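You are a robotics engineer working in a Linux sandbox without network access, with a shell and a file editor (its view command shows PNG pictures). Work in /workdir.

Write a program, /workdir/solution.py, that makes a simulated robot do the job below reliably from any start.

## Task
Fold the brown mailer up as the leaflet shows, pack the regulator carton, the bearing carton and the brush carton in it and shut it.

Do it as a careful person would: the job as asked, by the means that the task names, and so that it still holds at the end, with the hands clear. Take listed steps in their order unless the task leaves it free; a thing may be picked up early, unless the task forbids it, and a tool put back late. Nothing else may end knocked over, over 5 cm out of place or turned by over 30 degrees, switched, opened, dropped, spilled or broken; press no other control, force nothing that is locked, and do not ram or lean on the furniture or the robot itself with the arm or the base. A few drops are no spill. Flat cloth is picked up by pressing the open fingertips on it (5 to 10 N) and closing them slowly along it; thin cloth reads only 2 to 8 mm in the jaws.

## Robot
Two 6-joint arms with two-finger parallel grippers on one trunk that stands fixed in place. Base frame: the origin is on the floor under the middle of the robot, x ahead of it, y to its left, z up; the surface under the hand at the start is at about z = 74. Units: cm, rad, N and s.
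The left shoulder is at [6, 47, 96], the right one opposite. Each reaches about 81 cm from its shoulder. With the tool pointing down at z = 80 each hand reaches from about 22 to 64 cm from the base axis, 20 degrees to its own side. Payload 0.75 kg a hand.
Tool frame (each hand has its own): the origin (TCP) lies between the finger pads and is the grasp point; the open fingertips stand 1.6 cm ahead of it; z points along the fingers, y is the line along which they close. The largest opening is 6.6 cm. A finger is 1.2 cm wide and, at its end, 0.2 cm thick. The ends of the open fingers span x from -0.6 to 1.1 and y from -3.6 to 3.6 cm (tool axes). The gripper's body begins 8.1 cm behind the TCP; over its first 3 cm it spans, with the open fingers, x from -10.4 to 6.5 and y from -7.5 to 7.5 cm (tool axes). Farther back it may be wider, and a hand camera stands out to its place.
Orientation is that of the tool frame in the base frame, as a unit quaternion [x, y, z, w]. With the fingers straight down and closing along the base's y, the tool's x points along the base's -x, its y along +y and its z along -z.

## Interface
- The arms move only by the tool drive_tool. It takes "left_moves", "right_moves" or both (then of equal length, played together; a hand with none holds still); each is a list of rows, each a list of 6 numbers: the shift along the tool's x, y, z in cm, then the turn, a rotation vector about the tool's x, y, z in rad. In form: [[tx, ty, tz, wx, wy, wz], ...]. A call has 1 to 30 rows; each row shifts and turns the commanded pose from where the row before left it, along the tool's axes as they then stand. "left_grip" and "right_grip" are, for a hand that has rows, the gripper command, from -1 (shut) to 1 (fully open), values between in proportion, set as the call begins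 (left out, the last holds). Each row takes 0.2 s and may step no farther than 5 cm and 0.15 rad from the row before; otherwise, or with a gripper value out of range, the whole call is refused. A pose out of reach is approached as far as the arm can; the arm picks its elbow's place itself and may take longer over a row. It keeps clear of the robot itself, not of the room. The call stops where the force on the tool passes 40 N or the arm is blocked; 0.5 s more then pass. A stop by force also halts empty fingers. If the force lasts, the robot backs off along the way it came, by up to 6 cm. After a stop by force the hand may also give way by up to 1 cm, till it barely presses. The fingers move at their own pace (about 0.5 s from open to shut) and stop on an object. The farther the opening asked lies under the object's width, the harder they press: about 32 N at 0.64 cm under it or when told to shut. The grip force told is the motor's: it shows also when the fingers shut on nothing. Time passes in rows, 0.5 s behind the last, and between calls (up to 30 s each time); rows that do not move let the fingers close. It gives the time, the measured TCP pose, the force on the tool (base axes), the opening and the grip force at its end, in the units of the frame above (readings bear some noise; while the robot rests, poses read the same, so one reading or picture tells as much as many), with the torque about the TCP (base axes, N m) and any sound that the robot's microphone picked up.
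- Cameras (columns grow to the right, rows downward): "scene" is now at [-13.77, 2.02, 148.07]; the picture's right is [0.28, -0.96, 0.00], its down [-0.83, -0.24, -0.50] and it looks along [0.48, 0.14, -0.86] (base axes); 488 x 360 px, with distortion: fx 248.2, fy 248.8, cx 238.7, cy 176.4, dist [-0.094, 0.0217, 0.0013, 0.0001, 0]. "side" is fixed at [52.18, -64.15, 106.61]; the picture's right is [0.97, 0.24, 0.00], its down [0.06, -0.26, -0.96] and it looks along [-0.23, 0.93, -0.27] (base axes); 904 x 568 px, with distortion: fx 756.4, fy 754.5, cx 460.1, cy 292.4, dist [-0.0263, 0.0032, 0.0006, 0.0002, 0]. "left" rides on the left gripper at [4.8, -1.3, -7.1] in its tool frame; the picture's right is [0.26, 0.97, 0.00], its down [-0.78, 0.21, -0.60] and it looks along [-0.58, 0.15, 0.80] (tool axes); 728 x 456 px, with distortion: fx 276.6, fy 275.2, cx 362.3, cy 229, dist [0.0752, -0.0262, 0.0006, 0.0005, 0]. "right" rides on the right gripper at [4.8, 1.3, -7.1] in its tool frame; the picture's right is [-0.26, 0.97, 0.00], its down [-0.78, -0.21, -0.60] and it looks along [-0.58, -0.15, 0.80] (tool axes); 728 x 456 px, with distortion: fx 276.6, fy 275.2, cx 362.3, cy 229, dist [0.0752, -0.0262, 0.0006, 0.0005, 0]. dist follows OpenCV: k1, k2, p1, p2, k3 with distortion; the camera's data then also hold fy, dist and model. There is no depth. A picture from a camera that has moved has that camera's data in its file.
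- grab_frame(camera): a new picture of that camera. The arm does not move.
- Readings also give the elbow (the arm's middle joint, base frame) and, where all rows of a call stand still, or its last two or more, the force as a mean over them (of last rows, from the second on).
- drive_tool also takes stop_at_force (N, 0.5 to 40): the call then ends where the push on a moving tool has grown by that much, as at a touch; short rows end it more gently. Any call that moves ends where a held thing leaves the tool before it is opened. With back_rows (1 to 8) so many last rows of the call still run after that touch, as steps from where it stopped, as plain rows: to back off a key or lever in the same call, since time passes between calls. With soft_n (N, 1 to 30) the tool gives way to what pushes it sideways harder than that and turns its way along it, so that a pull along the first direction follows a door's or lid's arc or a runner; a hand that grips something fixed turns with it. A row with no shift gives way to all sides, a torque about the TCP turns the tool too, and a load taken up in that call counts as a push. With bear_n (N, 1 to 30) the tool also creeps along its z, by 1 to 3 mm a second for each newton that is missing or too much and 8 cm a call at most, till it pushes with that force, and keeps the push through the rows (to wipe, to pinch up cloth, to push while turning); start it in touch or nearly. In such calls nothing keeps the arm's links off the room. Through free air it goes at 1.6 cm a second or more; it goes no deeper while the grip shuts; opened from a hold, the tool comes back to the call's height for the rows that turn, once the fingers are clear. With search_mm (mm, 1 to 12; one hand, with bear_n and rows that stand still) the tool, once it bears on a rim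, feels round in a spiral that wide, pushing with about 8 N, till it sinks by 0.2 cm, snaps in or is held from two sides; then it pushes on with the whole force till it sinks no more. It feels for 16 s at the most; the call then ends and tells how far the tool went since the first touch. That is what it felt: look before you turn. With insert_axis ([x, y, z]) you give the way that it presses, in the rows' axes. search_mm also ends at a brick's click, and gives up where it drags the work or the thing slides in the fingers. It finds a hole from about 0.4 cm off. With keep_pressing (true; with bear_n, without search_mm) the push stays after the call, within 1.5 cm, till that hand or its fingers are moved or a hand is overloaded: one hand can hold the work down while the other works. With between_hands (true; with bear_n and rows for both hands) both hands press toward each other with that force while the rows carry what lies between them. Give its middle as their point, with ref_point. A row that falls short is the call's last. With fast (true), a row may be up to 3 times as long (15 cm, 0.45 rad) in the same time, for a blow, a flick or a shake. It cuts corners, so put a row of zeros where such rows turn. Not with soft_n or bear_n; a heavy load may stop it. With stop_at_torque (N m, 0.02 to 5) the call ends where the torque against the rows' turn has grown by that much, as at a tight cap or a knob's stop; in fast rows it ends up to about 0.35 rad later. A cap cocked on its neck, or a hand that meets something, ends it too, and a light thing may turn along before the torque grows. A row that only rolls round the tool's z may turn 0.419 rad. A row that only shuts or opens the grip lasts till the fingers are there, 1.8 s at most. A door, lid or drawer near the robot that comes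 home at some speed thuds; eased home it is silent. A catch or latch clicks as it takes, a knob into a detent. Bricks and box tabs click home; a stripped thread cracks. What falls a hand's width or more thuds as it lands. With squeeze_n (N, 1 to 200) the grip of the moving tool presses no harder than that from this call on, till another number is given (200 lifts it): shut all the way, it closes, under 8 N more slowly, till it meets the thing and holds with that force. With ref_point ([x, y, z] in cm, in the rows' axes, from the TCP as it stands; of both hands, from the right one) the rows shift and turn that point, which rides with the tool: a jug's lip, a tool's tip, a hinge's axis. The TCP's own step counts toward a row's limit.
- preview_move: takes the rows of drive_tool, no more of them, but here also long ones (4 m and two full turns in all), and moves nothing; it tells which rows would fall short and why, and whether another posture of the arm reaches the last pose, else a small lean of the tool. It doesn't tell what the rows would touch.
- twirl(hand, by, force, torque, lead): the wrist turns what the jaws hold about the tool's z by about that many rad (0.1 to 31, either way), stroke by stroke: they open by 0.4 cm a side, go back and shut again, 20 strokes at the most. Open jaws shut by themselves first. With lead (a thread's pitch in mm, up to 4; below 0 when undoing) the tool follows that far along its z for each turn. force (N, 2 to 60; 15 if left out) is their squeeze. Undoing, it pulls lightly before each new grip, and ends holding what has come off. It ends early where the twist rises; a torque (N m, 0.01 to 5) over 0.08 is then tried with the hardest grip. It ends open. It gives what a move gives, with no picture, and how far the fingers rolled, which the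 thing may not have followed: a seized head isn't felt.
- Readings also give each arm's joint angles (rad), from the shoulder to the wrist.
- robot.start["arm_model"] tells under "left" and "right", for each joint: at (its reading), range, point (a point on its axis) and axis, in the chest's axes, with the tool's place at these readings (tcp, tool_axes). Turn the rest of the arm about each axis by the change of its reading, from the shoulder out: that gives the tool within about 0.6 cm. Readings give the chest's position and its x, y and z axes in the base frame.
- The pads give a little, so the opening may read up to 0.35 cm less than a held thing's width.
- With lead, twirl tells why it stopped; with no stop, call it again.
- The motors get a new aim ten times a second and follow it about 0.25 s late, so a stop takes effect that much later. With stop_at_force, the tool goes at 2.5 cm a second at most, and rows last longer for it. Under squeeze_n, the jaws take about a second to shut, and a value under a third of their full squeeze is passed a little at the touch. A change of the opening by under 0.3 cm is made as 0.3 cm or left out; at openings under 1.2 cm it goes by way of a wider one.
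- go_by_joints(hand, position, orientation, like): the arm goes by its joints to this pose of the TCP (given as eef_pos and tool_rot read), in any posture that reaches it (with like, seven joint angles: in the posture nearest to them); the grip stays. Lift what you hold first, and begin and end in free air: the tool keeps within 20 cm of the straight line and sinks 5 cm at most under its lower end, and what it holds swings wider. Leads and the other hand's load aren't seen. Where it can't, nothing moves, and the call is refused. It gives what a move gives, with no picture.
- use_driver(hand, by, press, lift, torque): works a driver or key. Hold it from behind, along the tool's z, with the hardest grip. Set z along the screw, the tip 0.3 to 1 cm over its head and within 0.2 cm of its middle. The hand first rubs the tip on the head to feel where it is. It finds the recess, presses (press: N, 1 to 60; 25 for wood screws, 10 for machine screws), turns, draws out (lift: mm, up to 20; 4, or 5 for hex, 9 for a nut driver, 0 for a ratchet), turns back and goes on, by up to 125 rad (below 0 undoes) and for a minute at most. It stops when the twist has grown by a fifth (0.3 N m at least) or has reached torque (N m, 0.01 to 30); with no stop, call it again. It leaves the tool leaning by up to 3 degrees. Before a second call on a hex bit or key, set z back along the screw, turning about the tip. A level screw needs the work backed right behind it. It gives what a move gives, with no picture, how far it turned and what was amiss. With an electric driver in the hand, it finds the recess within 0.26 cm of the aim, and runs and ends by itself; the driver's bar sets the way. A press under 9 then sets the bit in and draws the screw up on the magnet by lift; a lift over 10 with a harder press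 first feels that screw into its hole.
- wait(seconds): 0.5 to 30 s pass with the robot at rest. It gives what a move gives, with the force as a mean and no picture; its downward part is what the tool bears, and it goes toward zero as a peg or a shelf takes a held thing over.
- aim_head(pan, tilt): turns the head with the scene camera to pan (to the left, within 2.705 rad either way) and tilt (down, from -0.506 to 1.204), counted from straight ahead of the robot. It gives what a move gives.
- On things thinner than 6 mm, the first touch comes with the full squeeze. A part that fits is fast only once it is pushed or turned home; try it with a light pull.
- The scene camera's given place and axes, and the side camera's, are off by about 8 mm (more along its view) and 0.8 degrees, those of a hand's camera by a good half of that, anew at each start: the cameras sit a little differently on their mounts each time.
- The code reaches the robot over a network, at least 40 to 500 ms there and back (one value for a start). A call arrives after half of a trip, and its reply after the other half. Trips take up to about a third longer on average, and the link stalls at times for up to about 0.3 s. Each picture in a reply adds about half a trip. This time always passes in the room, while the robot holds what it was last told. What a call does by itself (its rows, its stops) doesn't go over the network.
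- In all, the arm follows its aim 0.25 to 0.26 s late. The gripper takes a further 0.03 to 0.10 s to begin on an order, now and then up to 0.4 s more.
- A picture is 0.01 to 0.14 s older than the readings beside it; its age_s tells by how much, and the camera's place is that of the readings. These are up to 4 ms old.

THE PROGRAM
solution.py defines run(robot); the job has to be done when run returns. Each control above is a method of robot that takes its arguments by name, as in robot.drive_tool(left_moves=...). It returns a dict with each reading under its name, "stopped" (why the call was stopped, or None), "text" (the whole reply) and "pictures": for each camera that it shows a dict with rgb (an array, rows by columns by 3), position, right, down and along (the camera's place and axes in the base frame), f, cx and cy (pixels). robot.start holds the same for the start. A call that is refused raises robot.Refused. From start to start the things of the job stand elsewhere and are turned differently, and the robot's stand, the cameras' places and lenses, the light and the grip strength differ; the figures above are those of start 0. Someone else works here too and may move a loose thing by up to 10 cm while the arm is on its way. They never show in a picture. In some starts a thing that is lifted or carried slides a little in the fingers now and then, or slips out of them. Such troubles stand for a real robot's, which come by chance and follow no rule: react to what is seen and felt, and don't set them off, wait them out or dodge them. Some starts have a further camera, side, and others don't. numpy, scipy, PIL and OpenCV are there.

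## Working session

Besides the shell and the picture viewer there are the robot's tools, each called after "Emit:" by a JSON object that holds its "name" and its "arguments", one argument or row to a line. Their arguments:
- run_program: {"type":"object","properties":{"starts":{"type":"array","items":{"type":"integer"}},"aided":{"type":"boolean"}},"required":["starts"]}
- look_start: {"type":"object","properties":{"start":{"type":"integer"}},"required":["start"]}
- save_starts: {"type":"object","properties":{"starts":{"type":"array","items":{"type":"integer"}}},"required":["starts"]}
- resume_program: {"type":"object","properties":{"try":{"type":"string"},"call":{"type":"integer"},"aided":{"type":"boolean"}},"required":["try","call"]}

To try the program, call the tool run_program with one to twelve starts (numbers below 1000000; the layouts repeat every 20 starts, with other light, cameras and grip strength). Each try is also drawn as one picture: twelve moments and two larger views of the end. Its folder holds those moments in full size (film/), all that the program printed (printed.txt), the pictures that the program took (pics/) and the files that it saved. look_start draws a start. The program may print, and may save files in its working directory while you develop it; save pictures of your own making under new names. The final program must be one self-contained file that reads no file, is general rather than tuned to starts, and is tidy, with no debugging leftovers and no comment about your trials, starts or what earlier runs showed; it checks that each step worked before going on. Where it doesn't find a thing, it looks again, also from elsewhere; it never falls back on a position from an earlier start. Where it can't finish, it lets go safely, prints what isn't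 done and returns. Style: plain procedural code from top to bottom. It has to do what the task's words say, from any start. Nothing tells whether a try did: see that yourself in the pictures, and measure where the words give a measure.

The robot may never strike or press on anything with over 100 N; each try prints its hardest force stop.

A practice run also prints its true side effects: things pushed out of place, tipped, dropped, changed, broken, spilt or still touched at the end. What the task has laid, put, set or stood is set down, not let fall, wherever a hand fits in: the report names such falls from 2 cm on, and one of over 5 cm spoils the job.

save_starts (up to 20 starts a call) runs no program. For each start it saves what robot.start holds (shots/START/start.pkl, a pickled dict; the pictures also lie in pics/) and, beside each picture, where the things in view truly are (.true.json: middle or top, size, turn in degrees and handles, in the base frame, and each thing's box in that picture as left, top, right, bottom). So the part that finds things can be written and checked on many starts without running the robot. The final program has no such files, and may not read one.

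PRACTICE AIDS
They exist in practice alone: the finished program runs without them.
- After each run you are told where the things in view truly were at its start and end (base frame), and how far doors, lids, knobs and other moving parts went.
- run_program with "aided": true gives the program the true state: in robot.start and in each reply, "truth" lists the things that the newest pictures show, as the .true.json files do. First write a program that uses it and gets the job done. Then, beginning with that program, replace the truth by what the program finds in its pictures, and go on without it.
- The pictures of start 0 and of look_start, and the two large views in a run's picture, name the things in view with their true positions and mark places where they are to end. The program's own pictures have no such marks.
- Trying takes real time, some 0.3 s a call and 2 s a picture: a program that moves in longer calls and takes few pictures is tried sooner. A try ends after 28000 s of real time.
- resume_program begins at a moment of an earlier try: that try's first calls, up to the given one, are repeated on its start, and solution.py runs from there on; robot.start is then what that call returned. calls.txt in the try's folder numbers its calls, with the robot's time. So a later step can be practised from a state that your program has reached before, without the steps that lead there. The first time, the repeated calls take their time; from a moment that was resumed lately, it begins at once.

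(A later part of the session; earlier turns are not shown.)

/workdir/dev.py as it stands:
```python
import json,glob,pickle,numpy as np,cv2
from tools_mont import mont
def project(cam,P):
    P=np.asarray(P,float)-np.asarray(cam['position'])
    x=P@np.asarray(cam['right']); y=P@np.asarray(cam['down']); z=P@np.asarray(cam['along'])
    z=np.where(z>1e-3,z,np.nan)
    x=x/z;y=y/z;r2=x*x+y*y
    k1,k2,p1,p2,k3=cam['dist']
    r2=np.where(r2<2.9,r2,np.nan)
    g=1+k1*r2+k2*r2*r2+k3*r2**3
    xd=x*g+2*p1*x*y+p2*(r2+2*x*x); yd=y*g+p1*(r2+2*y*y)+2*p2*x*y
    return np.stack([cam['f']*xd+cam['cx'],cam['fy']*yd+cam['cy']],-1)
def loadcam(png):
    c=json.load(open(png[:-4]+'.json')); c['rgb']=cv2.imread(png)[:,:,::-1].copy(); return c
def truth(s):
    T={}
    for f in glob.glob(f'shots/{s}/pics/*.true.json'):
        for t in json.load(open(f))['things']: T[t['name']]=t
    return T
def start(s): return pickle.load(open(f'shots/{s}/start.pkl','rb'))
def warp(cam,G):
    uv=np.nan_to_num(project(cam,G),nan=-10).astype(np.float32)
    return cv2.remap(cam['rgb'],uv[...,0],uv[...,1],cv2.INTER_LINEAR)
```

```bash
cd /workdir && cat first.py && cat geo.py && cat kin.py
```

```text
from steps import *
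from vis import *
from itertools import product
from scipy.spatial import cKDTree
SQUARE = rz(-np.pi / 2)
HANDY, NEAR, FOLDING = V(27, 10, -1.2), V(30, 18, -np.pi / 2), V(38.5, 7, -np.pi / 2)
class Stuck(ValueError): pass
def still(robot, h, grip=None, rows=2):
    move(robot, {h: [aim(h)] * rows}, {} if grip is None else {h: grip})
def visit(robot, h, t, grip=None):
    move(robot, {h: swing(h, t) + [t[:2]]}, {} if grip is None else {h: grip}, step=4.0, free=True)
def shoot(robot, name):
    keep(robot.grab_frame(camera=name)); return 'fake' in S or picture(name)
def sight(robot, name, loose={}, learn=False, skip=()):
    pic = shoot(robot, name)
    if 'fake' in S: return {}
    S.pop('seen', None); got = locate(name, pic, loose, learn, skip); log_view(name, pic, got)
    if got: S['ang'].update({k: got[k] for k in loose if k in got})
    return got
def log_view(name, pic, got):
    T = S['T'].get(''); n = S['views'] = S.get('views', 0) + 1
    pickle.dump((name, pic, dict(S['ang']), S['box'], S['fix'], S['T']), open(f'view_{n:03d}.pkl', 'wb'))
    cv2.imwrite(f'view_{n:03d}.jpg', overlay(pic, f"{n} {name} call {S['calls']}") if 'seen' in S else pic['rgb'][:, :, ::-1])
    note('  view', n, name, got and ' '.join(f'{k}={v:.1f}' for k, v in got.items()), S['box'] * (1, 1, 57.3), 'err', (S['box'] * (1, 1, 57.3) - V(*T['centre'][:2], T['yaw'])) if T else '')
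def aside(h): return V(30, 33 * SIDE[h], 96), SQUARE @ tool(h, 0, 5, 100)
def survey(robot):
    begin_vision(); S['box'] = V(32, 8, -np.pi / 2)
    for h in sorted(SIDE, key=lambda h: tip(h)[0][1] * SIDE[h], reverse=True): visit(robot, h, aside(h), 1)
    if 'fake' in S: T = S['T']['']; S['box'] = V(*T['centre'][:2], np.radians(T['yaw']))
    else: score, S['box'] = find_blank('scene', shoot(robot, 'scene')); note('blank', score)
    sight(robot, 'scene', learn=True); S['bench'] = S['pics'].get('scene'); S['heights'] = np.zeros(GRID.shape[:2])
    middle = at(V(0, 5, 0), np.eye(3))[0]
    for h in SIDE:
        centre = V(np.clip(middle[0], 33, 38), np.clip(middle[1] * SIDE[h], -8, 22) * SIDE[h], TABLE)
        for u, v, far, yaw, tilt, roll in ((8, 0, 21, 0, 5, 0), (2, 6, 22, 15, 42, 25), (2, -3, 24, -5, 57, 80), (13, 0, 18, 0, 12, 90), (9, -2, 15, -10, 8, 150)):
            R = SQUARE @ tool(h, yaw, tilt, roll); t = centre + SQUARE @ V(sign(h) * u, v, 0) - far * R[:, 2], R
            if reaches(h, t): visit(robot, h, t); sight(robot, h, learn=True)
            else: print('skip', h, u, v)
        visit(robot, h, aside(h))
    S['heights'] = relief(S['bench']) if 'fake' not in S else np.load(f"tmp/relief{int(S['fake'].n in (9, 10, 13, 15))}.npy")
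    note('fix', np.degrees(S['off']['left']), np.degrees(S['off']['right']), S['fix'][9:12], S['fix'][21:24], np.sqrt(np.diag(S['cov']))[:3])
def reaches(h, t, spare=1.5):
    q = ik(h, t[0] - 1.6 * t[1][:, 2], t[1])
    return q is not None and (q > Q_LOW + 0.1).all() and (q < Q_HIGH - 0.08).all() and q[4] > 0.28 and np.linalg.norm(fk(h, q, True)[1] - shoulder(h)) < 60.6 - spare
HULL = np.array([(x, y * k, z) for k in (-1, 1) for x, y, z in ((3.5, 7.5, -9.6), (-3.5, 7.5, -9.6), (3.5, 7.5, -12), (-3.5, 7.5, -12), (6.5, 2.8, -9.6), (6.5, 2.8, -11.6), (-8, 2.7, -10.9), (-12, 2.7, -10.9), (-12, 2.7, -15.6), (3, 4, -5.3), (-2.6, 4, -5.3))])
def height_at(P, heights):
    return sample(heights, (P[..., 1::-1] - GRID[0, 0, 1::-1]) * 2)
def room(t):
    P = HULL @ t[1].T + t[0]
    return min((P[:, 2] - TABLE - height_at(P, S['heights'])).min(), np.hypot(np.maximum(P[:, 0] - 17.7, 0), np.maximum(P[:, 2] - 83.3, 0)).min() - 0.9)
BALLS = np.array([(0, y, -2.5, 2) for y in (-3.3, 3.3)] + [(0, y, -6.5, 3) for y in (-3.1, 3.1)] + [(0, y, -11, 3.6) for y in (-4.5, 0, 4.5)] + [(4.1, 0, -10.6, 2.6), (-6, 0, -13, 3.3), (-9.3, 0, -13.3, 3.6), (0, 0, -16, 3.6), (0, 0, -21.6, 3.6)])
def mailer_points(box=None, ang=None):
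    box, ang = (S['box'], S['ang']) if box is None else (box, ang)
    P = np.vstack([(P * k + P.mean(0) * (1 - k)) @ R.T + t for name, (P, _, _) in RIMS.items() for R, t in [placed(name, box, ang)] for k in (1, 0.5)])
    return cKDTree(np.vstack([P[P[:, 2] > TABLE + 1], [0, 0, 0]]))
def gap(h, t, mailer, load=0):
    q = ik(h, t[0] - 1.6 * t[1][:, 2], t[1])
    if q is None: return -9
    elbow, wrist, _, _ = fk(h, q, True)
    centres = np.vstack([BALLS[:, :3] @ t[1].T + t[0], np.linspace(wrist, elbow, 9)[1:], t[0] + UP * load / 2])
    return (mailer.query(centres)[0] - np.r_[BALLS[:, 3], [3.4] * 8, load]).min()
def steady(robot, h, spots, ang={}):
    B = rz(S['box'][2]); mailer = mailer_points(S['box'], ang)
    for (u, v), tilt, aside_, roll in sorted(product(spots, (15, 25, 32, 38, 44), (0, 20, -20, 40, -40), (90, 60, 120, 30, 0)), key=lambda w: 12 * spots.index(w[0]) + w[1] + abs(w[2]) / 4):
        p = at(V(u, v, 0.3), B)[0]; d = turn(UP, aside_) @ unit((p - shoulder(h)) * (1, 1, 0)); R = B.T @ pointing(UP * cs(tilt)[0] - d * cs(tilt)[1], d) @ rz(np.radians(roll - 90 * bool(ang)))
        t = at(V(u, v, 0.3), R)
        if reaches(h, t, 2.5) and height_at(p + V((-2, 0, 0), (2, 0, 0), (0, 2, 0), (0, -2, 0)), S['heights']).max() < 1 and room(t) > 0.8 and gap(h, t, mailer) > -0.3:
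            note('steady', tilt, u, v, aside_, roll); goto(robot, h, at(V(u, v, 9), R), -1); hold(robot, h, u, v, R, 28); return
    raise Stuck('no place to hold the mailer down')
def by_tuck(a, u, lean=0, length=17.86, r=3.1):
    return BACK + V(u, *cs(a)) * (1, length, length) + r * V(0, *cs(90 + lean)), turn(U_, lean) @ leaning(V_, 0, U_)
def haul(robot, h, held, stops, up=0.3):
    path = []
    for goal in stops:
        start = S['box'].copy()
        for k in np.linspace(0, 1, 2 + int(abs(goal - start)[2] / 0.15))[1:]:
            S['box'] = start + (goal - start) * k; path.append(at(held[0] + up * UP, held[1]))
    move(robot, {h: path + [at(*held)] * 3}, step=1.2); rep('carried')
def lift_by_tuck(robot):
    h, g = 'left', 'right'; S['moving'] = LIDS; u = 4.3
    steady(robot, g, [(14, -3), (14, 3), (6, -3), (6, 3), (0, -3), (3, -10), (-2, -10)]); edge = V(-2, 29.72, 0); R = by_tuck(0, u)[1]
    for attempt in range(3):
        visit(robot, h, at(edge + V(0, -3, 9), leaning(V_, 5, U_)), 1); unsure(0.3, 0.02); sight(robot, h, learn=True, skip=('tuck',) * attempt)
        if not rock(robot, h, edge, V_, U_) and 'fake' not in S: continue
        move(robot, {h: [at(V(u, v, z), R) for v, z in ((27.3, 5.0), (27.3, 1.1), (25.6, 1.5))]}, {h: 1}, step=1.5, free=True); rep('low')
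        move(robot, {h: [at(*by_tuck(0, u, r=2.5))]}, step=1); still(robot, h, -1, 5); rep(f'pinch {width(h)}')
        if 'fake' in S or width(h) > 0.05: break
        move(robot, {h: [tip(h)] * 3 + [lifted(tip(h), 5)]}, {h: 1}, free=True)
    else: raise ValueError('no tuck')
    let_go(robot, g, 6); visit(robot, g, aside(g)); mark('k0')
def carry_by_tuck(robot):
    h, g = 'left', 'right'; u = 4.3
    x, y, yaw = S['box']
    move(robot, {h: [at(*by_tuck(15, u, 5))]}, step=1); rep('ramp')
    haul(robot, h, by_tuck(15, u, 5), [V(*NEAR[:2], yaw), NEAR], 0)
    S['ang'].update(back=8, lid=6, tuck=80); unsure(1.5, 0.1); sight(robot, 'scene', dict(back=4, lid=6), skip=('tuck',))
    R = tool(g, 0, 42); visit(robot, g, at(V(19, 0, 9), R), 1); sight(robot, g, dict(back=4, lid=6), skip=('tuck',))
    hold(robot, g, 13.5, 1.5, R); rep('held')
    u = local(tip(h)[0])[0]; lean = 5
    for a, tilt, pull in zip((26, 37, 48, 59, 70, 81, 92, 103, 114, 125, 105, 85, 75, 66), (0,) * 8 + (9, 20, 8, 10, 18, 24), (4,) * 10 + (3, 2, 2, 0)):
        length = np.hypot(*(local(tip(h)[0]) - by_tuck(0, 0, lean, 0)[0])[1:]); lean = tilt
        move(robot, {h: [at(*by_tuck(a, u, lean, length), pull * V(0, *cs(a)))]}, step=1.5); S['ang'].update(back=a, tuck=90 - a + lean)
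        if a in (103, 125, 66): rep(f'{a} {length:.1f}'); snap(f'k{a}')
    let_go(robot, g, 8); visit(robot, g, (V(*FOLDING[:2], 91) + V(-2, -21, 0), SQUARE @ tool(g, 0, 28, 90)), 1); rep('let go')
    haul(robot, h, by_tuck(66, u, 26, length), [FOLDING], 0.2)
    move(robot, {h: [aim(h)] * 3 + [at(*by_tuck(66, u, 28, length, 8.5))]}, {h: 1}, free=True); rep('free'); S['moving'] = (); S['ang'].update(back=55, lid=2, tuck=15)
    goto(robot, h, at(V(-12, 2, 24), tool(h, 0, 24, 45))); unsure(1.5, 0.1); sight(robot, 'scene', dict(back=8, lid=5, tuck=20))
def tuck_in_reach():
    return all(reaches('left', at(p, leaning(V_, 0, U_)), 2) for p in (V(-2, 27, 0), V(4.3, 27.3, 1)))
def shove(robot):
    h = 'right'; hinge = V(16.4, -1.2, 0.15); grip = lambda a, r: swung((hinge + r * U_, leaning(U_, 90, V_)), hinge, -V_, a)
    for attempt in range(4):
        lift_edge(robot, h, 'innerR', V(23.18, -1.2, 0), U_, V_, -12); S['moving'] = ('innerR',)
        goto(robot, h, at(*grip(50, 11)), 1); move(robot, {h: [at(*grip(42, 8.5))]}, free=True); move(robot, {h: [at(*grip(42, 4.9))]}, step=1.2); rep('in')
        still(robot, h, -1, 5); rep(f'pinch {width(h)}')
        if 'fake' in S or width(h) > 0.05: haul(robot, h, grip(42, 4.9), [HANDY], 0.3)
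        move(robot, {h: [at(*grip(42, 4.9))] * 3 + [at(*grip(45, 11))]}, {h: 1}, free=True); S['moving'] = ()
        unsure(2, 0.15); sight(robot, 'scene', dict(innerR=8))
        if tuck_in_reach(): return
    raise Stuck('the mailer does not come within reach')
def glance(robot, h, loose={}, pose=None):
    visit(robot, h, pose or at(V(sign(h) * 21, -2.5, 15), tool(h, 0, 28, 90)), 1); unsure(0.6, 0.04)
    got = sight(robot, h, loose, True); S.setdefault('boxes', {})[h] = S['box']; return got
def lift_edge(robot, h, panel, edge, out, mount, aside=0):
    S['moving'] = (panel, 'frontearL', 'frontearR')
    for attempt in range(4):
        got = glance(robot, h, {'back': 6, 'lid': 4, 'tuck': 10, panel: 12}, at(V(sign(h) * 20, -4, 15), tool(h, 0, 24, 90)))
        if S['ang'].get(panel, 0) > 9: break
        goto(robot, h, at(edge - 3 * out + 7 * UP, leaning(out, 0, mount, aside)), 1); S['ang'][panel] = 13 if rock(robot, h, edge, out, mount, 48, aside) or 'fake' in S else 5
    else: raise Stuck(f'the {panel} panel does not come up')
    S['moving'] = ()
def lift_edges(robot):
    lift_edge(robot, 'right', 'innerR', V(23.18, -1.2, 0), U_, V_, -12)
    lift_edge(robot, 'left', 'innerL', V(-23.18, -1.2, 0), -U_, V_)
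    lift_edge(robot, 'left', 'front', V(-3, -12.55, 0), -V_, -U_)
def hold_base(robot, g):
    glance(robot, g, dict(back=6, front=6)); R = tool(g, 10, 38); goto(robot, g, at(V(16, 0, 8), R)); hold(robot, g, 14.8, 0, R)
import numpy as np
from scipy.spatial.transform import Rotation as Rot
def sym(P): return [(u, v) for u, v in P] + [(-u, v) for u, v in P[::-1]]
PANELS = {'base': (None, (0, 0), (0, 1), sym([(8.82, -5.65), (8.82, 5.65)])),
 'front': ('base', (0, -5.65), (0, -1), sym([(8.5, -5.65), (8.5, -12.55), (1.05, -12.55), (0.7, -11.8), (0.1, -11.5)])),
 'back': ('base', (0, 5.65), (0, 1), sym([(8.5, 5.65), (8.5, 12.55)])),
 'lid': ('back', (0, 12.55), (0, 1), sym([(7.7, 12.55), (7.7, 23.51)])),
 'tuck': ('lid', (0, 23.51), (0, 1), sym([(7.26, 23.51), (7.26, 27.4), (7.08, 28.3), (6.6, 29.05), (5.9, 29.55), (5.0, 29.72)]))}
for s, n in ((1, 'R'), (-1, 'L')):
    m = lambda P, t=1: [(s * u, t * v) for u, v in P]
    for t, w in ((-1, 'front'), (1, 'back')):
        PANELS[w + 'ear' + n] = (w, (8.5 * s, 0), (s, 0), m([(8.5, 5.83), (13.8, 5.83), (13.8, 10.73), (11.35, 12.13), (8.5, 12.3)], t))
    PANELS['outer' + n] = ('base', (8.82 * s, 0), (s, 0), m([(8.82, -5.78), (15.72, -5.78), (15.72, 5.78), (8.82, 5.78)]))
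    PANELS['top' + n] = ('outer' + n, (15.72 * s, 0), (s, 0), m([(15.72, -5.45), (16.4, -5.45), (16.4, 5.45), (15.72, 5.45)]))
    PANELS['inner' + n] = ('top' + n, (16.4 * s, 0), (s, 0), m([(16.4, -5.4), (23.18, -5.1), (23.18, 5.1), (16.4, 5.4)]))
    PANELS['wing' + n] = ('lid', (7.7 * s, 0), (s, 0), m([(7.7, 12.7), (9.62, 13.23), (11.24, 14.37), (12.63, 15.88), (13.72, 17.49), (13.71, 20.69), (7.7, 22.8)]))
def fold(name, ang):
    if name == 'base': return np.eye(3), np.zeros(3)
    parent, at, out, _ = PANELS[name]
    R0, t0 = fold(parent, ang); at = np.array([*at, 0.15])
    R = Rot.from_rotvec(np.radians(ang.get(name, 0)) * np.array([out[1], -out[0], 0.])).as_matrix()
    return R0 @ R, R0 @ (at - R @ at) + t0
def corners(name, ang):
    R, t = fold(name, ang); P = np.array(PANELS[name][3], float)
    return np.c_[P, np.full(len(P), 0.15)] @ R.T + t
import numpy as np
from scipy.spatial.transform import Rotation as Rot

SIDE = {'left': 1.0, 'right': -1.0}
UPPER, BEND, FORE, HAND = 30.594, 0.1974, 30.0, 19.97
Q_LOW = np.array([-3.05, -1.81, 0.035, -3.05, -1.83, -3.05])
Q_HIGH = np.array([3.05, 1.221, 3.10, 3.05, 2.19, 3.05])

def rx(a):
    c, s = np.cos(a), np.sin(a); return np.array([[1, 0, 0], [0, c, -s], [0, s, c]])
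def ry(a):
    c, s = np.cos(a), np.sin(a); return np.array([[c, 0, s], [0, 1, 0], [-s, 0, c]])
def rz(a):
    c, s = np.cos(a), np.sin(a); return np.array([[c, -s, 0], [s, c, 0], [0, 0, 1]])
def shoulder(h): return np.array([6.0, 47.0 * SIDE[h], 96.0])
def fk(h, q, links=False):
    s = -SIDE[h]
    A = rz(s * q[0])
    e = shoulder(h) + A @ ry(q[1] + BEND) @ [0, 0, UPPER]
    F = A @ ry(q[1] + q[2])
    w = e + F[:, 2] * FORE
    R = F @ rz(s * q[3]) @ ry(q[4]) @ rz(s * q[5])
    if links: return e, w, w + R[:, 2] * HAND, R
    return w + R[:, 2] * HAND, R
def ik(h, p, R, near=None):
    s = -SIDE[h]
    d = np.asarray(p) - R[:, 2] * HAND - shoulder(h)
    az = np.arctan2(d[1], d[0]); r = np.hypot(d[0], d[1]); L = np.hypot(r, d[2])
    if L > UPPER + FORE - 0.02: return None
    up = np.arctan2(r, d[2]) - np.arccos(np.clip((UPPER**2 + L*L - FORE**2) / (2*UPPER*L), -1, 1))
    fo = np.arctan2(r - UPPER*np.sin(up), d[2] - UPPER*np.cos(up))
    M = (rz(az) @ ry(fo)).T @ R
    b = np.arccos(np.clip(M[2, 2], -1, 1)); a = np.arctan2(M[1, 2], M[0, 2]); c = np.arctan2(M[2, 1], -M[2, 0])
    wrap = lambda x: (x + np.pi) % (2*np.pi) - np.pi
    c1 = np.array([s*az, up - BEND, fo - up + BEND, s*a, b, s*c])
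    c2 = np.array([s*az, up - BEND, fo - up + BEND, s*wrap(a+np.pi), -b, s*wrap(c+np.pi)])
    if near is None: return c1
    return min((c1, c2), key=lambda q: np.abs(q - near).sum())
def joints(r, h): return np.array(r[h + '_joint angles'])[[0, 1, 3, 4, 5, 6]]
def pose(r, h): return np.array(r[h + '_eef_pos']), Rot.from_quat(r[h + '_tool_rot']).as_matrix()
def axes(h, q):
    s = -SIDE[h]
    A = rz(s * q[0]); F = A @ ry(q[1] + q[2]); G = F @ rz(s * q[3]); R = G @ ry(q[4])
    e, w, p, _ = fk(h, q, True)
    return np.array([[0, 0, s], A[:, 1], A[:, 1], s * F[:, 2], G[:, 1], s * R[:, 2]]), np.array([shoulder(h), shoulder(h), e, w, w, w])
def jac(h, q, p):
    a, o = axes(h, q)
    return np.vstack([np.cross(a, p - o).T, a.T])
```

```bash
cd /workdir && cat vis.py && cat dry.py && cat lg.py
```

```text
import cv2
from scipy.ndimage import map_coordinates
from scipy.optimize import minimize
from mot import *
from geo import *
CARTONS = {'regulator': (8.5, 5.2, 2.0), 'bearing': (4.6, 4.6, 1.7), 'brush': (6.2, 3.6, 1.6)}
MOUNT = [0.35] * 3 + [0.009] * 3
JOINT = [0.015, 0.02, 0.02, 0.04, 0.04, 0.05]
SLOT = {'left': slice(3, 15), 'right': slice(15, 27), 'scene': slice(27, 33)}
def begin_vision():
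    S['fix'] = np.zeros(33); S['cov'] = np.diag(V(3, 3, 0.1, *(JOINT + MOUNT) * 2, *[0.9] * 3, *[0.015] * 3) ** 2)
def colours(pic):
    f = cv2.GaussianBlur(pic['rgb'].astype(np.float32), (0, 0), 0.7) + 4
    a, b, g = np.log(f[..., 0] / f[..., 1]), np.log(f[..., 1] / f[..., 2]), f[..., 1]
    like = (abs(a - b + 0.38) < 0.11) & (abs(a + b + 0.08) < 0.3) & (g > 70)
    a0, b0, g0 = [np.median(c[like]) if like.sum() > 300 else d for c, d in ((a, -0.23), (b, 0.15), (g, 130))]
    a, b, lit = a - a0, b - b0, g > 0.36 * g0
    return {'edge': f[..., 0] - np.exp(a0 + 0.185) * g,
            'bench': lit & (abs(a) < 0.12) & (abs(b) < 0.11),
            'card': lit & (a > 0.27) & (a < 0.6) & (b > 0.02) & (b < 0.36),
            'label': (g > 1.25 * g0) & (a > 0.08) & (a < 0.3) & (b < 0.02) & (b > -0.3),
            'regulator': (b < -0.3) & (a < 0.1) & (f[..., 2] > 0.45 * g0),
            'bearing': lit & (b > 0.42) & (a > 0.1),
            'brush': (g > 0.3 * g0) & (a < -0.14) & (b > -0.02)}
def lens(name, pic, fix=None):
    fix = S['fix'][SLOT[name]] if fix is None else fix
    centre, axes = pic['position'], np.column_stack([pic['right'], pic['down'], pic['along']]); R = axes
    if name in SIDE:
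        p0, R0 = fk(name, pic['q']); p, R = fk(name, pic['q'] + fix[:6])
        centre, axes = p + R @ R0.T @ (centre - p0), R @ R0.T @ axes
    centre, axes = centre + R @ fix[-6:-3], Rot.from_rotvec(R @ fix[-3:]).as_matrix() @ axes
    k1, k2, p1, p2, k3 = pic['dist']
    def project(P):
        Q = (P - centre) @ axes; z = np.maximum(Q[..., 2], 0.5); x, y = Q[..., 0] / z, Q[..., 1] / z
        r = np.minimum(x * x + y * y, 2.9); g = 1 + r * (k1 + r * (k2 + r * k3)); near = r < 2.9
        x, y = x * g + near * (2 * p1 * x * y + p2 * (r + 2 * x * x)), y * g + near * (p1 * (r + 2 * y * y) + 2 * p2 * x * y)
        return np.stack([pic['f'] * x + pic['cx'], pic['fy'] * y + pic['cy']], -1)
    return project, centre
def sample(image, px, outside=0.0):
    return map_coordinates(image.astype(np.float32), [px[..., 1], px[..., 0]], order=1, cval=outside)
def rim(name):
    P = np.array(PANELS[name][3], float); D = np.roll(P, -1, 0) - P; L = np.linalg.norm(D, axis=1)
    turn = np.sign((P[:, 0] * D[:, 1] - P[:, 1] * D[:, 0]).sum())
    rows = [(*(p + d * t), 0.15, *(d / n * turn), 0, min(t, 1 - t) * n > 0.25) for p, d, n in zip(P, D, L) if n > 0 for t in np.arange(0, 1, 1 / np.ceil(n / 0.5))]
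    rows = np.array(rows); return rows[:, :3], rows[:, 3:6], rows[:, 6] > 0
RIMS = {name: rim(name) for name in PANELS}
def placed(name, box, ang):
    R, t = fold(name, ang); B = rz(box[2]); return B @ R, B @ t + V(box[0], box[1], TABLE)
def outline(project, centre, box, ang, shape, skip=()):
    mask = np.zeros(shape, np.uint8); parts = []
    for name, (P, T, use) in RIMS.items():
        R, t = placed(name, box, ang); W = P @ R.T + t; N = R[:, 2]
        cv2.fillPoly(mask, [(project(W) * 4).round().astype(np.int32)], 1, shift=2)
        facing = np.sign((centre - W) @ N); out = np.cross(T, UP)
        lift = 0.15 * facing * (((centre - W) * (out @ R.T)).sum(1) < 0)
        W = W + lift[:, None] * N; px = project(W); along = project(W + 0.1 * T @ R.T) - px
        n = along[:, ::-1] * (1, -1); n /= np.linalg.norm(n, axis=1)[:, None] + 1e-9
        n *= np.sign(((project(W + 0.1 * out @ R.T) - px) * n).sum(1))[:, None]
        if name not in skip: parts.append((np.full(use.sum(), name), (P + lift[:, None] * UP)[use], px[use], n[use]))
    names, P, px, n = (np.concatenate(c) for c in zip(*parts))
    free = (sample(mask, px + 3 * n, 1) < 0.3) & (sample(mask, px + 6 * n, 1) < 0.3) & (sample(mask, px - 3 * n) > 0.7)
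    return names[free], P[free], px[free], n[free]
def edges(col, px, n, reach):
    s = np.arange(-reach - 3, reach + 3.1, 0.5); X = px[:, None] + n[:, None] * s[:, None]
    c = sample(col['edge'], X); inner, outer = sample(col['card'], X) > 0.5, sample(col['bench'], X) > 0.5
    g = (c[:, 4:-8] - c[:, 8:-4]) * (inner[:, :-12] & outer[:, 12:])
    j = (g * (1 - 0.4 * abs(s[6:-6]) / reach)).argmax(1); i = np.arange(len(j)); g = c[:, 4:-8] - c[:, 8:-4]
    good = inner[i, j] & outer[i, j + 12] & (g[i, j] > 5) & (j > 0) & (j < g.shape[1] - 1); j = np.clip(j, 1, g.shape[1] - 2)
    bend = np.minimum(g[i, j - 1] - 2 * g[i, j] + g[i, j + 1], -1e-3)
    return good, s[6:-6][j] + np.clip(0.25 * (g[i, j - 1] - g[i, j + 1]) / bend, -1, 1)
def locate(name, pic, loose={}, learn=False, skip=()):
    col = colours(pic); keys = list(loose); own = np.arange(33)[SLOT[name]]
    start = np.r_[S['box'], S['fix'][3:], np.zeros(6), [S['ang'].get(k, 0) for k in keys]]; x = start.copy()
    wobble = ([0.05] * 3 + [0.003] * 3) if name in SIDE else ([0.05] * 3 + [0.0003] * 3)
    prior = np.diag(np.r_[np.zeros(33), wobble, list(loose.values())] ** 2); prior[:33, :33] = S['cov']; weight = np.linalg.inv(prior)
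    def model(x):
        fix = x[own].copy(); fix[-6:] += x[33:39]
        return *lens(name, pic, fix), x[:3], {**S['ang'], **dict(zip(keys, x[39:]))}
    def pixels(x, names, P):
        project, _, box, ang = model(x); W = np.zeros_like(P)
        for k in set(names):
            R, t = placed(k, box, ang); W[names == k] = P[names == k] @ R.T + t
        return project(W)
    for reach in (36, 28, 20, 12, 8, 5, 3, 3) if name in SIDE else (8, 6, 4, 3, 2, 2):
        names, P, px, n = outline(*model(x), col['card'].shape, skip); good, miss = edges(col, px, n, reach)
        if good.sum() < 12: return None
        names, P, px, n, miss = names[good], P[good], px[good], n[good], miss[good]; J = np.zeros((len(P), len(x)))
        for i in (0, 1, 2, *own, *range(33, len(x))):
            J[:, i] = ((pixels(x + 1e-4 * np.eye(len(x))[i], names, P) - px) * n).sum(1) / 1e-4
        step = np.zeros(len(x)); scale = max(0.8, reach / 5)
        for k in range(6):
            w = 0.3 / scale ** 2 / (1 + ((miss - J @ step) / (scale * max(1, 3 - k))) ** 2); H = J.T @ (J * w[:, None]) + weight
            step = np.linalg.solve(H, J.T @ (w * miss) + weight @ (start - x))
        x += step
    fits = abs(miss - J @ step) < 1.5; cov = np.linalg.inv(H)
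    S['seen'] = (model(x), px, n, miss, names)
    if fits.sum() < 20: return None
    S['box'] = x[:3]
    if learn:
        S['fix'], S['cov'] = x[:33], cov[:33, :33]
        for h in SIDE:
            off = x[SLOT[h]][:6]; S['aim'][h] = S['aim'][h] + off - S['off'][h]; S['off'][h] = off
    else: S['cov'][:3, :3] = cov[:3, :3]
    return {'points': int(fits.sum()), 'share': fits.sum() / len(good), **{k: x[39 + i] for i, k in enumerate(keys) if cov[39 + i, 39 + i] < (loose[k] / 3) ** 2}}
def unsure(shift=0.6, turn=0.04):
    S['cov'][:3] = 0; S['cov'][:, :3] = 0; S['cov'][:3, :3] = np.diag(V(shift, shift, turn) ** 2)
GRID = np.stack([*np.meshgrid(np.arange(-5, 95, 0.5), np.arange(-65, 85, 0.5), indexing='ij'), np.full((200, 300), TABLE)], -1)
def plan_view(name, pic, image, height=0):
    return sample(image, lens(name, pic)[0](GRID + height * UP))
def relief(pic):
    col = colours(pic); spot = lambda r: cv2.getStructuringElement(cv2.MORPH_ELLIPSE, (r, r))
    things = cv2.morphologyEx((plan_view('scene', pic, col['bench'] | col['card']) < 0.5).astype(np.uint8), cv2.MORPH_OPEN, spot(4))
    white = cv2.morphologyEx((plan_view('scene', pic, col['label']) > 0.5).astype(np.uint8), cv2.MORPH_CLOSE, spot(3))
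    stands, feet = np.zeros_like(white), np.ones_like(white); eye = (pic['position'][1::-1] - GRID[0, 0, 1::-1]) * 2
    for contour in cv2.findContours(cv2.morphologyEx(white, cv2.MORPH_OPEN, spot(3)), cv2.RETR_EXTERNAL, cv2.CHAIN_APPROX_SIMPLE)[0]:
        if cv2.contourArea(contour) < 400: continue
        hull = cv2.approxPolyDP(cv2.convexHull(contour), 2, True)[:, 0]; cv2.fillConvexPoly(stands, hull, 1)
        for a, b in zip(hull, np.roll(hull, -1, 0)):
            if unit((b - a)[::-1] * (1, -1)) @ unit(eye - (a + b) / 2) > 0.7: cv2.line(feet, a.tolist(), b.tolist(), 0)
    tall = cv2.dilate(stands * np.minimum(1.1 * cv2.distanceTransform(feet, cv2.DIST_L2, 3), 28), spot(7))
    return np.maximum(2.5 * (things | stands), tall)
def find_blank(name, pic):
    col = colours(pic); view = plan_view(name, pic, col['card']) - plan_view(name, pic, col['bench']); best = (0, None)
    view = cv2.copyMakeBorder(view, 66, 66, 66, 66, cv2.BORDER_CONSTANT)
    for yaw in np.radians(np.arange(-180, 180, 3)):
        shape = np.zeros((133, 133), np.uint8)
        for n in PANELS: cv2.fillPoly(shape, [((corners(n, {}) @ rz(yaw).T)[:, 1::-1] * 8 + 264).round().astype(np.int32)], 1, shift=2)
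        score = cv2.matchTemplate(view, (2.0 * shape - cv2.dilate(shape, np.ones((9, 9)))).astype(np.float32), cv2.TM_CCORR) / shape.sum()
        i = np.unravel_index(score.argmax(), score.shape)
        if score[i] > best[0]: best = (score[i], V(*GRID[i][:2], yaw))
    return best
def cuboid(kind, spot, base=0):
    corners = np.array([(a, b, c) for a in (-0.5, 0.5) for b in (-0.5, 0.5) for c in (0, 1)]) * CARTONS[kind]
    return corners @ rz(spot[2]).T + V(spot[0], spot[1], TABLE + base)
def find_carton(name, pic, kind, near=None, within=14):
    col = colours(pic); project = lens(name, pic)[0]; a, b, c = CARTONS[kind]
    body, label = [cv2.blur(plan_view(name, pic, col[k], c), (9, 9)) for k in (kind, 'label')]
    clear = cv2.blur(plan_view(name, pic, col['label'] | col['card'], c), (25, 25))
    hint = np.sqrt(body * label) * (clear < 0.6)
    if near is not None: hint *= np.linalg.norm(GRID[..., :2] - near[:2], axis=-1) < within
    if hint.max() < 0.08: return None
    guess = GRID[np.unravel_index(hint.argmax(), hint.shape)]
    span = project(np.array([guess + V(u, v, z) for u in (-7, 7) for v in (-7, 7) for z in (0, c)]))
    low, high = np.maximum(span.min(0), 0).astype(int), np.minimum(span.max(0), pic['rgb'].shape[1::-1]).astype(int)
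    k = max(1, int(np.sqrt(np.prod(high - low) / 6000))); rows, cols = np.mgrid[low[1]:high[1]:k, low[0]:high[0]:k].reshape(2, -1)
    vote = (1.0 * col[kind] + 0.8 * col['label'] - col['bench'] - col['card'] - sum(col[o] for o in CARTONS if o != kind) - 0.05)[rows, cols]; px = np.c_[cols, rows]
    def inside(spot):
        hull = cv2.convexHull(project(cuboid(kind, spot)).astype(np.float32))[:, 0]; d = np.roll(hull, -1, 0) - hull
        n = d[:, ::-1] * (1, -1) / (np.linalg.norm(d, axis=1)[:, None] + 1e-6)
        return np.clip(0.5 - (px @ n.T - (hull * n).sum(1)).max(1) / (1.5 * k), 0, 1)
    tries = [minimize(lambda s: -vote @ inside(s), s, method='Nelder-Mead', options={'initial_simplex': s + np.vstack([np.zeros(3), np.diag([1, 1, 0.3])]), 'xatol': 0.01, 'fatol': 0.5}) for s in [V(*guess[:2], t) for t in np.arange(0, np.pi, np.pi / 4)]]
    best = min(tries, key=lambda t: t.fun)
    area = cv2.contourArea(cv2.convexHull(project(cuboid(kind, best.x)).astype(np.float32))) / k ** 2
    return best.x, -best.fun / area
def picture(name):
    return {**S['pics'][name], 'q': q_now(name) - S['off'][name] if name in SIDE else None}
def overlay(pic, tag=''):
    (project, centre, box, ang), px, n, miss, names = S['seen']; im = pic['rgb'][:, :, ::-1].copy()
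    for k, (P, T, use) in RIMS.items():
        R, t = placed(k, box, ang); cv2.polylines(im, [(project(P @ R.T + t) * 4).round().astype(np.int32)], True, (255, 255, 0), 1, cv2.LINE_AA, 2)
    for p, m in zip(px + n * miss[:, None], miss): cv2.circle(im, tuple((p * 4).round().astype(int).tolist()), 5, (0, 0, 255) if abs(m) > 1.5 else (0, 255, 255), -1, cv2.LINE_AA, 2)
    cv2.putText(im, tag, (5, 20), 0, 0.6, (255, 255, 255), 2); return im
import numpy as np, cv2, sys, importlib
from kin import *
from geo import *
import mot
from mot import S
from dev import start, truth
def hexa(a, b, n=0.7):
    # a,b = (x0,x1,y0,y1,z) two end rectangles; surface samples
    out = []
    for t in np.linspace(0, 1, max(2, int(abs(a[4]-b[4])/n)+2)):
        x0, x1, y0, y1, z = np.array(a)*(1-t)+np.array(b)*t
        X, Y = np.meshgrid(np.linspace(x0, x1, max(2, int(abs(x1-x0)/n)+2)), np.linspace(y0, y1, max(2, int(abs(y1-y0)/n)+2)))
        k = np.ones(X.shape, bool)
        if 0 < t < 1: k[1:-1, 1:-1] = False
        out.append(np.c_[X[k], Y[k], np.full(k.sum(), z)])
    return np.vstack(out)
FING = np.vstack([hexa((-.6, .6, 0, .2, 1.6), (-2.6, 3.0, 0.1, 2.5, -3.7), .5), hexa((-2.6, 3.0, .1, 2.5, -3.7), (-2.6, 3.0, .1, 2.5, -8), .8)])
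BODY = np.vstack([hexa((-3.5, 3.5, -7.5, 7.5, -8), (-3.5, 3.5, -7.5, 7.5, -10.5)), hexa((3.5, 6.5, -2.8, 2.8, -8), (3.5, 6.5, -2.8, 2.8, -10)),
    hexa((-12, -4, -2.7, 2.7, -9.3), (-12, -4, -2.7, 2.7, -14)), hexa((-3, 3, -3, 3, -10.5), (-3, 3, -3, 3, -22), 1.2)])
def cloud(p, R, w):
    F = np.vstack([FING+[0, w/2, 0], (FING+[0, w/2, 0])*[1, -1, 1]])
    return F@R.T+p, BODY@R.T+p
def pdist(P, name, ang):
    R, t = fold(name, ang); Q = (P-t)@R; V = np.array(PANELS[name][3], float); A = V; B = np.roll(V, -1, 0); D = B-A
    d = Q[:, None, :2]-A; k = np.clip((d*D).sum(-1)/((D*D).sum(-1)+1e-9), 0, 1)
    e = np.linalg.norm(d-k[..., None]*D, axis=-1).min(1)
    cr = ((A[:, 1] > Q[:, None, 1]) != (B[:, 1] > Q[:, None, 1])) & (d[..., 0] < D[:, 0]*d[..., 1]/np.where(D[:, 1] == 0, 1e-9, D[:, 1]))
    e[cr.sum(1) % 2 == 1] = 0
    return np.hypot(e, Q[:, 2]-0.15).min()-0.15
class Fake:
    class Refused(Exception): pass
    def __init__(s, n):
        s.start = start(n); s.q = {h: joints(s.start, h) for h in SIDE}; s.cmd = {h: pose(s.start, h) for h in SIDE}; s.w = {h: 6.6 for h in SIDE}; s.t = 0; s.shots = []; s.truth = list(truth(n).values()); s.start['truth'] = s.truth; s.n = n; s.bad = {}
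        s.cartons = {k: np.array([*t['centre'][:2], np.radians(t['yaw'])]) for k in ('regulator', 'bearing', 'brush') for t in [truth(n)[k + ' carton']]}
    def reply(s):
        r = dict(time=s.t, stopped=None, text='', truth=s.truth, pictures={})
        for h in SIDE:
            q = S['aim'][h]-S['off'][h]; p, R = fk(h, q)
            r.update({h+'_eef_pos': p, h+'_tool_rot': Rot.from_matrix(R).as_quat(), h+'_joint angles': np.insert(q, 2, 0), h+'_grip_width': s.w[h], h+'_contact_force': -S['push'][h], h+'_finger_force': 0.0})
        return r
    def drive_tool(s, **a):
        n = max(len(a.get(h+'_moves', [])) for h in SIDE); s.t += 0.2*n+0.7; worst = {}
        for h in SIDE:
            if h+'_grip' in a: s.w[h] = 3.3*(a[h+'_grip']+1)
            for m in a.get(h+'_moves', []):
                if np.linalg.norm(m[:3]) > 5 or np.linalg.norm(m[3:]) > 0.15: print('   !!! ROW TOO LONG', h, m)
        from scipy.spatial import cKDTree
        rows = S['rows']; c = S['box']; B = rz(c[2]); C = np.array([c[0], c[1], 74.])
        for i in range(n):
            cl = {}
            for h in SIDE:
                q = rows[h][i] if h in rows else S['aim'][h]
                cl[h] = cloud(*fk(h, q), s.w[h])
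                if h not in rows: continue
                e, w, _, _ = fk(h, q, True); worst[h[0]+':reach'] = min(worst.get(h[0]+':reach', 99), 60.6-np.linalg.norm(w-shoulder(h)))
                worst[h[0]+':q5'] = min(worst.get(h[0]+':q5', 99), abs(q[4])*5)
                A = np.vstack(cl[h])
                worst[h[0]+':beam'] = min(worst.get(h[0]+':beam', 99), np.hypot(np.maximum(A[:, 0]-17.7, 0), np.maximum(A[:, 2]-83.3, 0)).min())
                worst[h[0]+':table'] = min(worst.get(h[0]+':table', 99), cl[h][1][:, 2].min()-76)
                if 'heights' in S:
                    from first import height_at
                    ring = np.array([(3.2*np.cos(t), 3.2*np.sin(t), -1) for t in np.arange(0, 6.2, 0.8)] + [(0, 0, -3.4)])
                    Q = np.vstack([A[::5], (np.linspace(w, e, 9)[:, None] + ring).reshape(-1, 3)]); H = height_at(Q, S['heights'])
                    if (H > 3).any(): worst[h[0]+':stand'] = min(worst.get(h[0]+':stand', 99), ((Q[:, 2] - 74 - H)[H > 3]).min() / 2.4 - 1)
                if i % 2 == 0 or i == n-1:
                  for part, P in zip('fb', cl[h]):
                    P = (P-C)@B
                    for name in PANELS:
                        if name in S['touching'].get(h, ()) and part == 'f' or corners(name, S['ang'])[:, 2].max() < 0.5 or name in S['moving']: continue
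                        k = h[0]+part+':'+name; worst[k] = min(worst.get(k, 99), pdist(P, name, S['ang']))
            worst['hands'] = min(worst.get('hands', 99), cKDTree(np.vstack(cl['left'])).query(np.vstack(cl['right']), distance_upper_bound=5)[0].min())
        import traceback; st = [f.name for f in traceback.extract_stack()][::-1]; st = st[st.index('move') + 1:]; where = '<'.join(st[:2])
        for k, v in worst.items():
            if v < (0.05 if k[1] == 'f' else 0.45) and not (k[1] == 'f' and st[0] in ('roll_side', 'fold_wing', 'shut', 'seat', 'push_ear')):
                d = s.bad.setdefault((S.get('stage', '')[6:], where), {}); d[k] = min(d.get(k, 9), round(float(v), 1))
        return s.reply()
    def wait(s, seconds): return s.reply()
    def grab_frame(s, camera):
        r = s.reply(); r['pictures'] = {camera: None}; return r
    def check(s, tag):
        c = S['box']; B = rz(c[2]); C = np.array([c[0], c[1], 74.]); out = {}
        for h in SIDE:
            for part, P in zip('fb', cloud(*fk(h, S['aim'][h]), s.w[h])):
                for name in PANELS:
                    if corners(name, S['ang'])[:, 2].max() > 0.5:
                        d = pdist((P-C)@B, name, S['ang'])
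                        if d < 1: out[h[0]+part+':'+name] = round(float(d), 1)
        if s.want: print('   snap', tag, out)
    def snap(s, tag):
        c = S['box']; B = rz(c[2]); C = np.array([c[0], c[1], 74.]); k = 7; ims = []
        for ax in (np.array([[1, 0, 0], [0, -1, 0]]), np.array([[1, 0, 0], [0, 0, -1]]), np.array([[0, 1, 0], [0, 0, -1]])):
            top = ax[1, 1] != 0; im = np.full((330, 420 if ax[0, 0] else 330, 3), 255, np.uint8)
            px = lambda P: ((P@ax.T)*k+[im.shape[1]/2, 200 if top else 310]).round().astype(np.int32)
            beam = (np.array([[17.7, y, z] for y, z in ((-40, 77), (50, 77), (50, 83.3), (-40, 83.3))])-C)@B
            cv2.polylines(im, [px(beam)], True, (160, 160, 160))
            for h, col in (('left', (255, 120, 0)), ('right', (0, 150, 0))):
                for x, y in px((np.vstack(cloud(*fk(h, S['aim'][h]), s.w[h]))-C)@B): cv2.circle(im, (int(x), int(y)), 0, col)
            for name in PANELS: cv2.polylines(im, [px(corners(name, S['ang']))], True, (0, 0, 200))
            ims.append(im)
        im = np.hstack(ims); cv2.putText(im, tag, (5, 15), 0, 0.5, (0, 0, 0)); s.shots.append(im)
if __name__ == '__main__':
    r = Fake(int(sys.argv[1])); S['fake'] = r; r.want = sys.argv[2:]
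    import solution, os; S['talk'] = os.environ.get('TALK')
    try: solution.run(r)
    except ValueError as e:
        import traceback; print([(f.name, f.lineno) for f in traceback.extract_tb(e.__traceback__)][1:-2], e)
    finally:
        for k, v in r.bad.items(): print('  ', *k, ' '.join(f'{a}={b}' for a, b in v.items()))
        print('time', round(r.t), 'calls', S['calls'])
        if r.shots: cv2.imwrite('tmp/d.png', np.vstack(r.shots))
import sys,re,glob
d=sorted(glob.glob('runs/'+sys.argv[1]+'*'))[-1]; L=open(d+'/log.txt').read().split('\n')
a,b=(sys.argv[2].split(':')+[''])[:2] if len(sys.argv)>2 else ('','')
keys=sys.argv[3].split(',') if len(sys.argv)>3 else None
on=not a or not any(l.startswith(f'MARK {a} ') for l in L); last=None; prev={}
for l in L:
    if l.startswith(f'MARK {a} '): on=True
    if not on: continue
    l=re.sub(r' +',' ',l.replace("'",'')).replace('[ ','[').replace(' ]',']')
    m=re.search(r'\[(-?[\d.]+), (-?[\d.]+), (7[\d.]+|8[\d.]+)\] (-?[\d.]+) (\d+)(.*)',l)
    if m:
        pose=[float(x) for x in m.groups()[:5]]; now=dict((k,float(v)) for k,v in re.findall(r'(\w+)=(-?[\d.]+)',m[6]))
        moved=last is None or max(abs(pose[0]-last[0]),abs(pose[1]-last[1]),abs(pose[2]-last[2]))>0.25 or abs(pose[3]-last[3])>0.9 or abs(pose[4]-last[4])>1.5
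        ch={k:v for k,v in now.items() if (abs(v-prev.get(k,0))>2.5 if keys is None else k in keys)}; prev.update(ch)
        l=l[:m.start()]+(f"@{pose[0]},{pose[1]},{pose[2]} {pose[3]:.0f}/{pose[4]:.0f} " if moved else '')+' '.join(f'{k}={v:.0f}' for k,v in ch.items())
        if moved: last=pose
    if not l.startswith(' down [') and not l.startswith(' route'): print(l[:190].replace('points=','n').replace(' share=','/').replace('.0/','/'))
    if b and l.startswith(f'MARK {b} '): break
```

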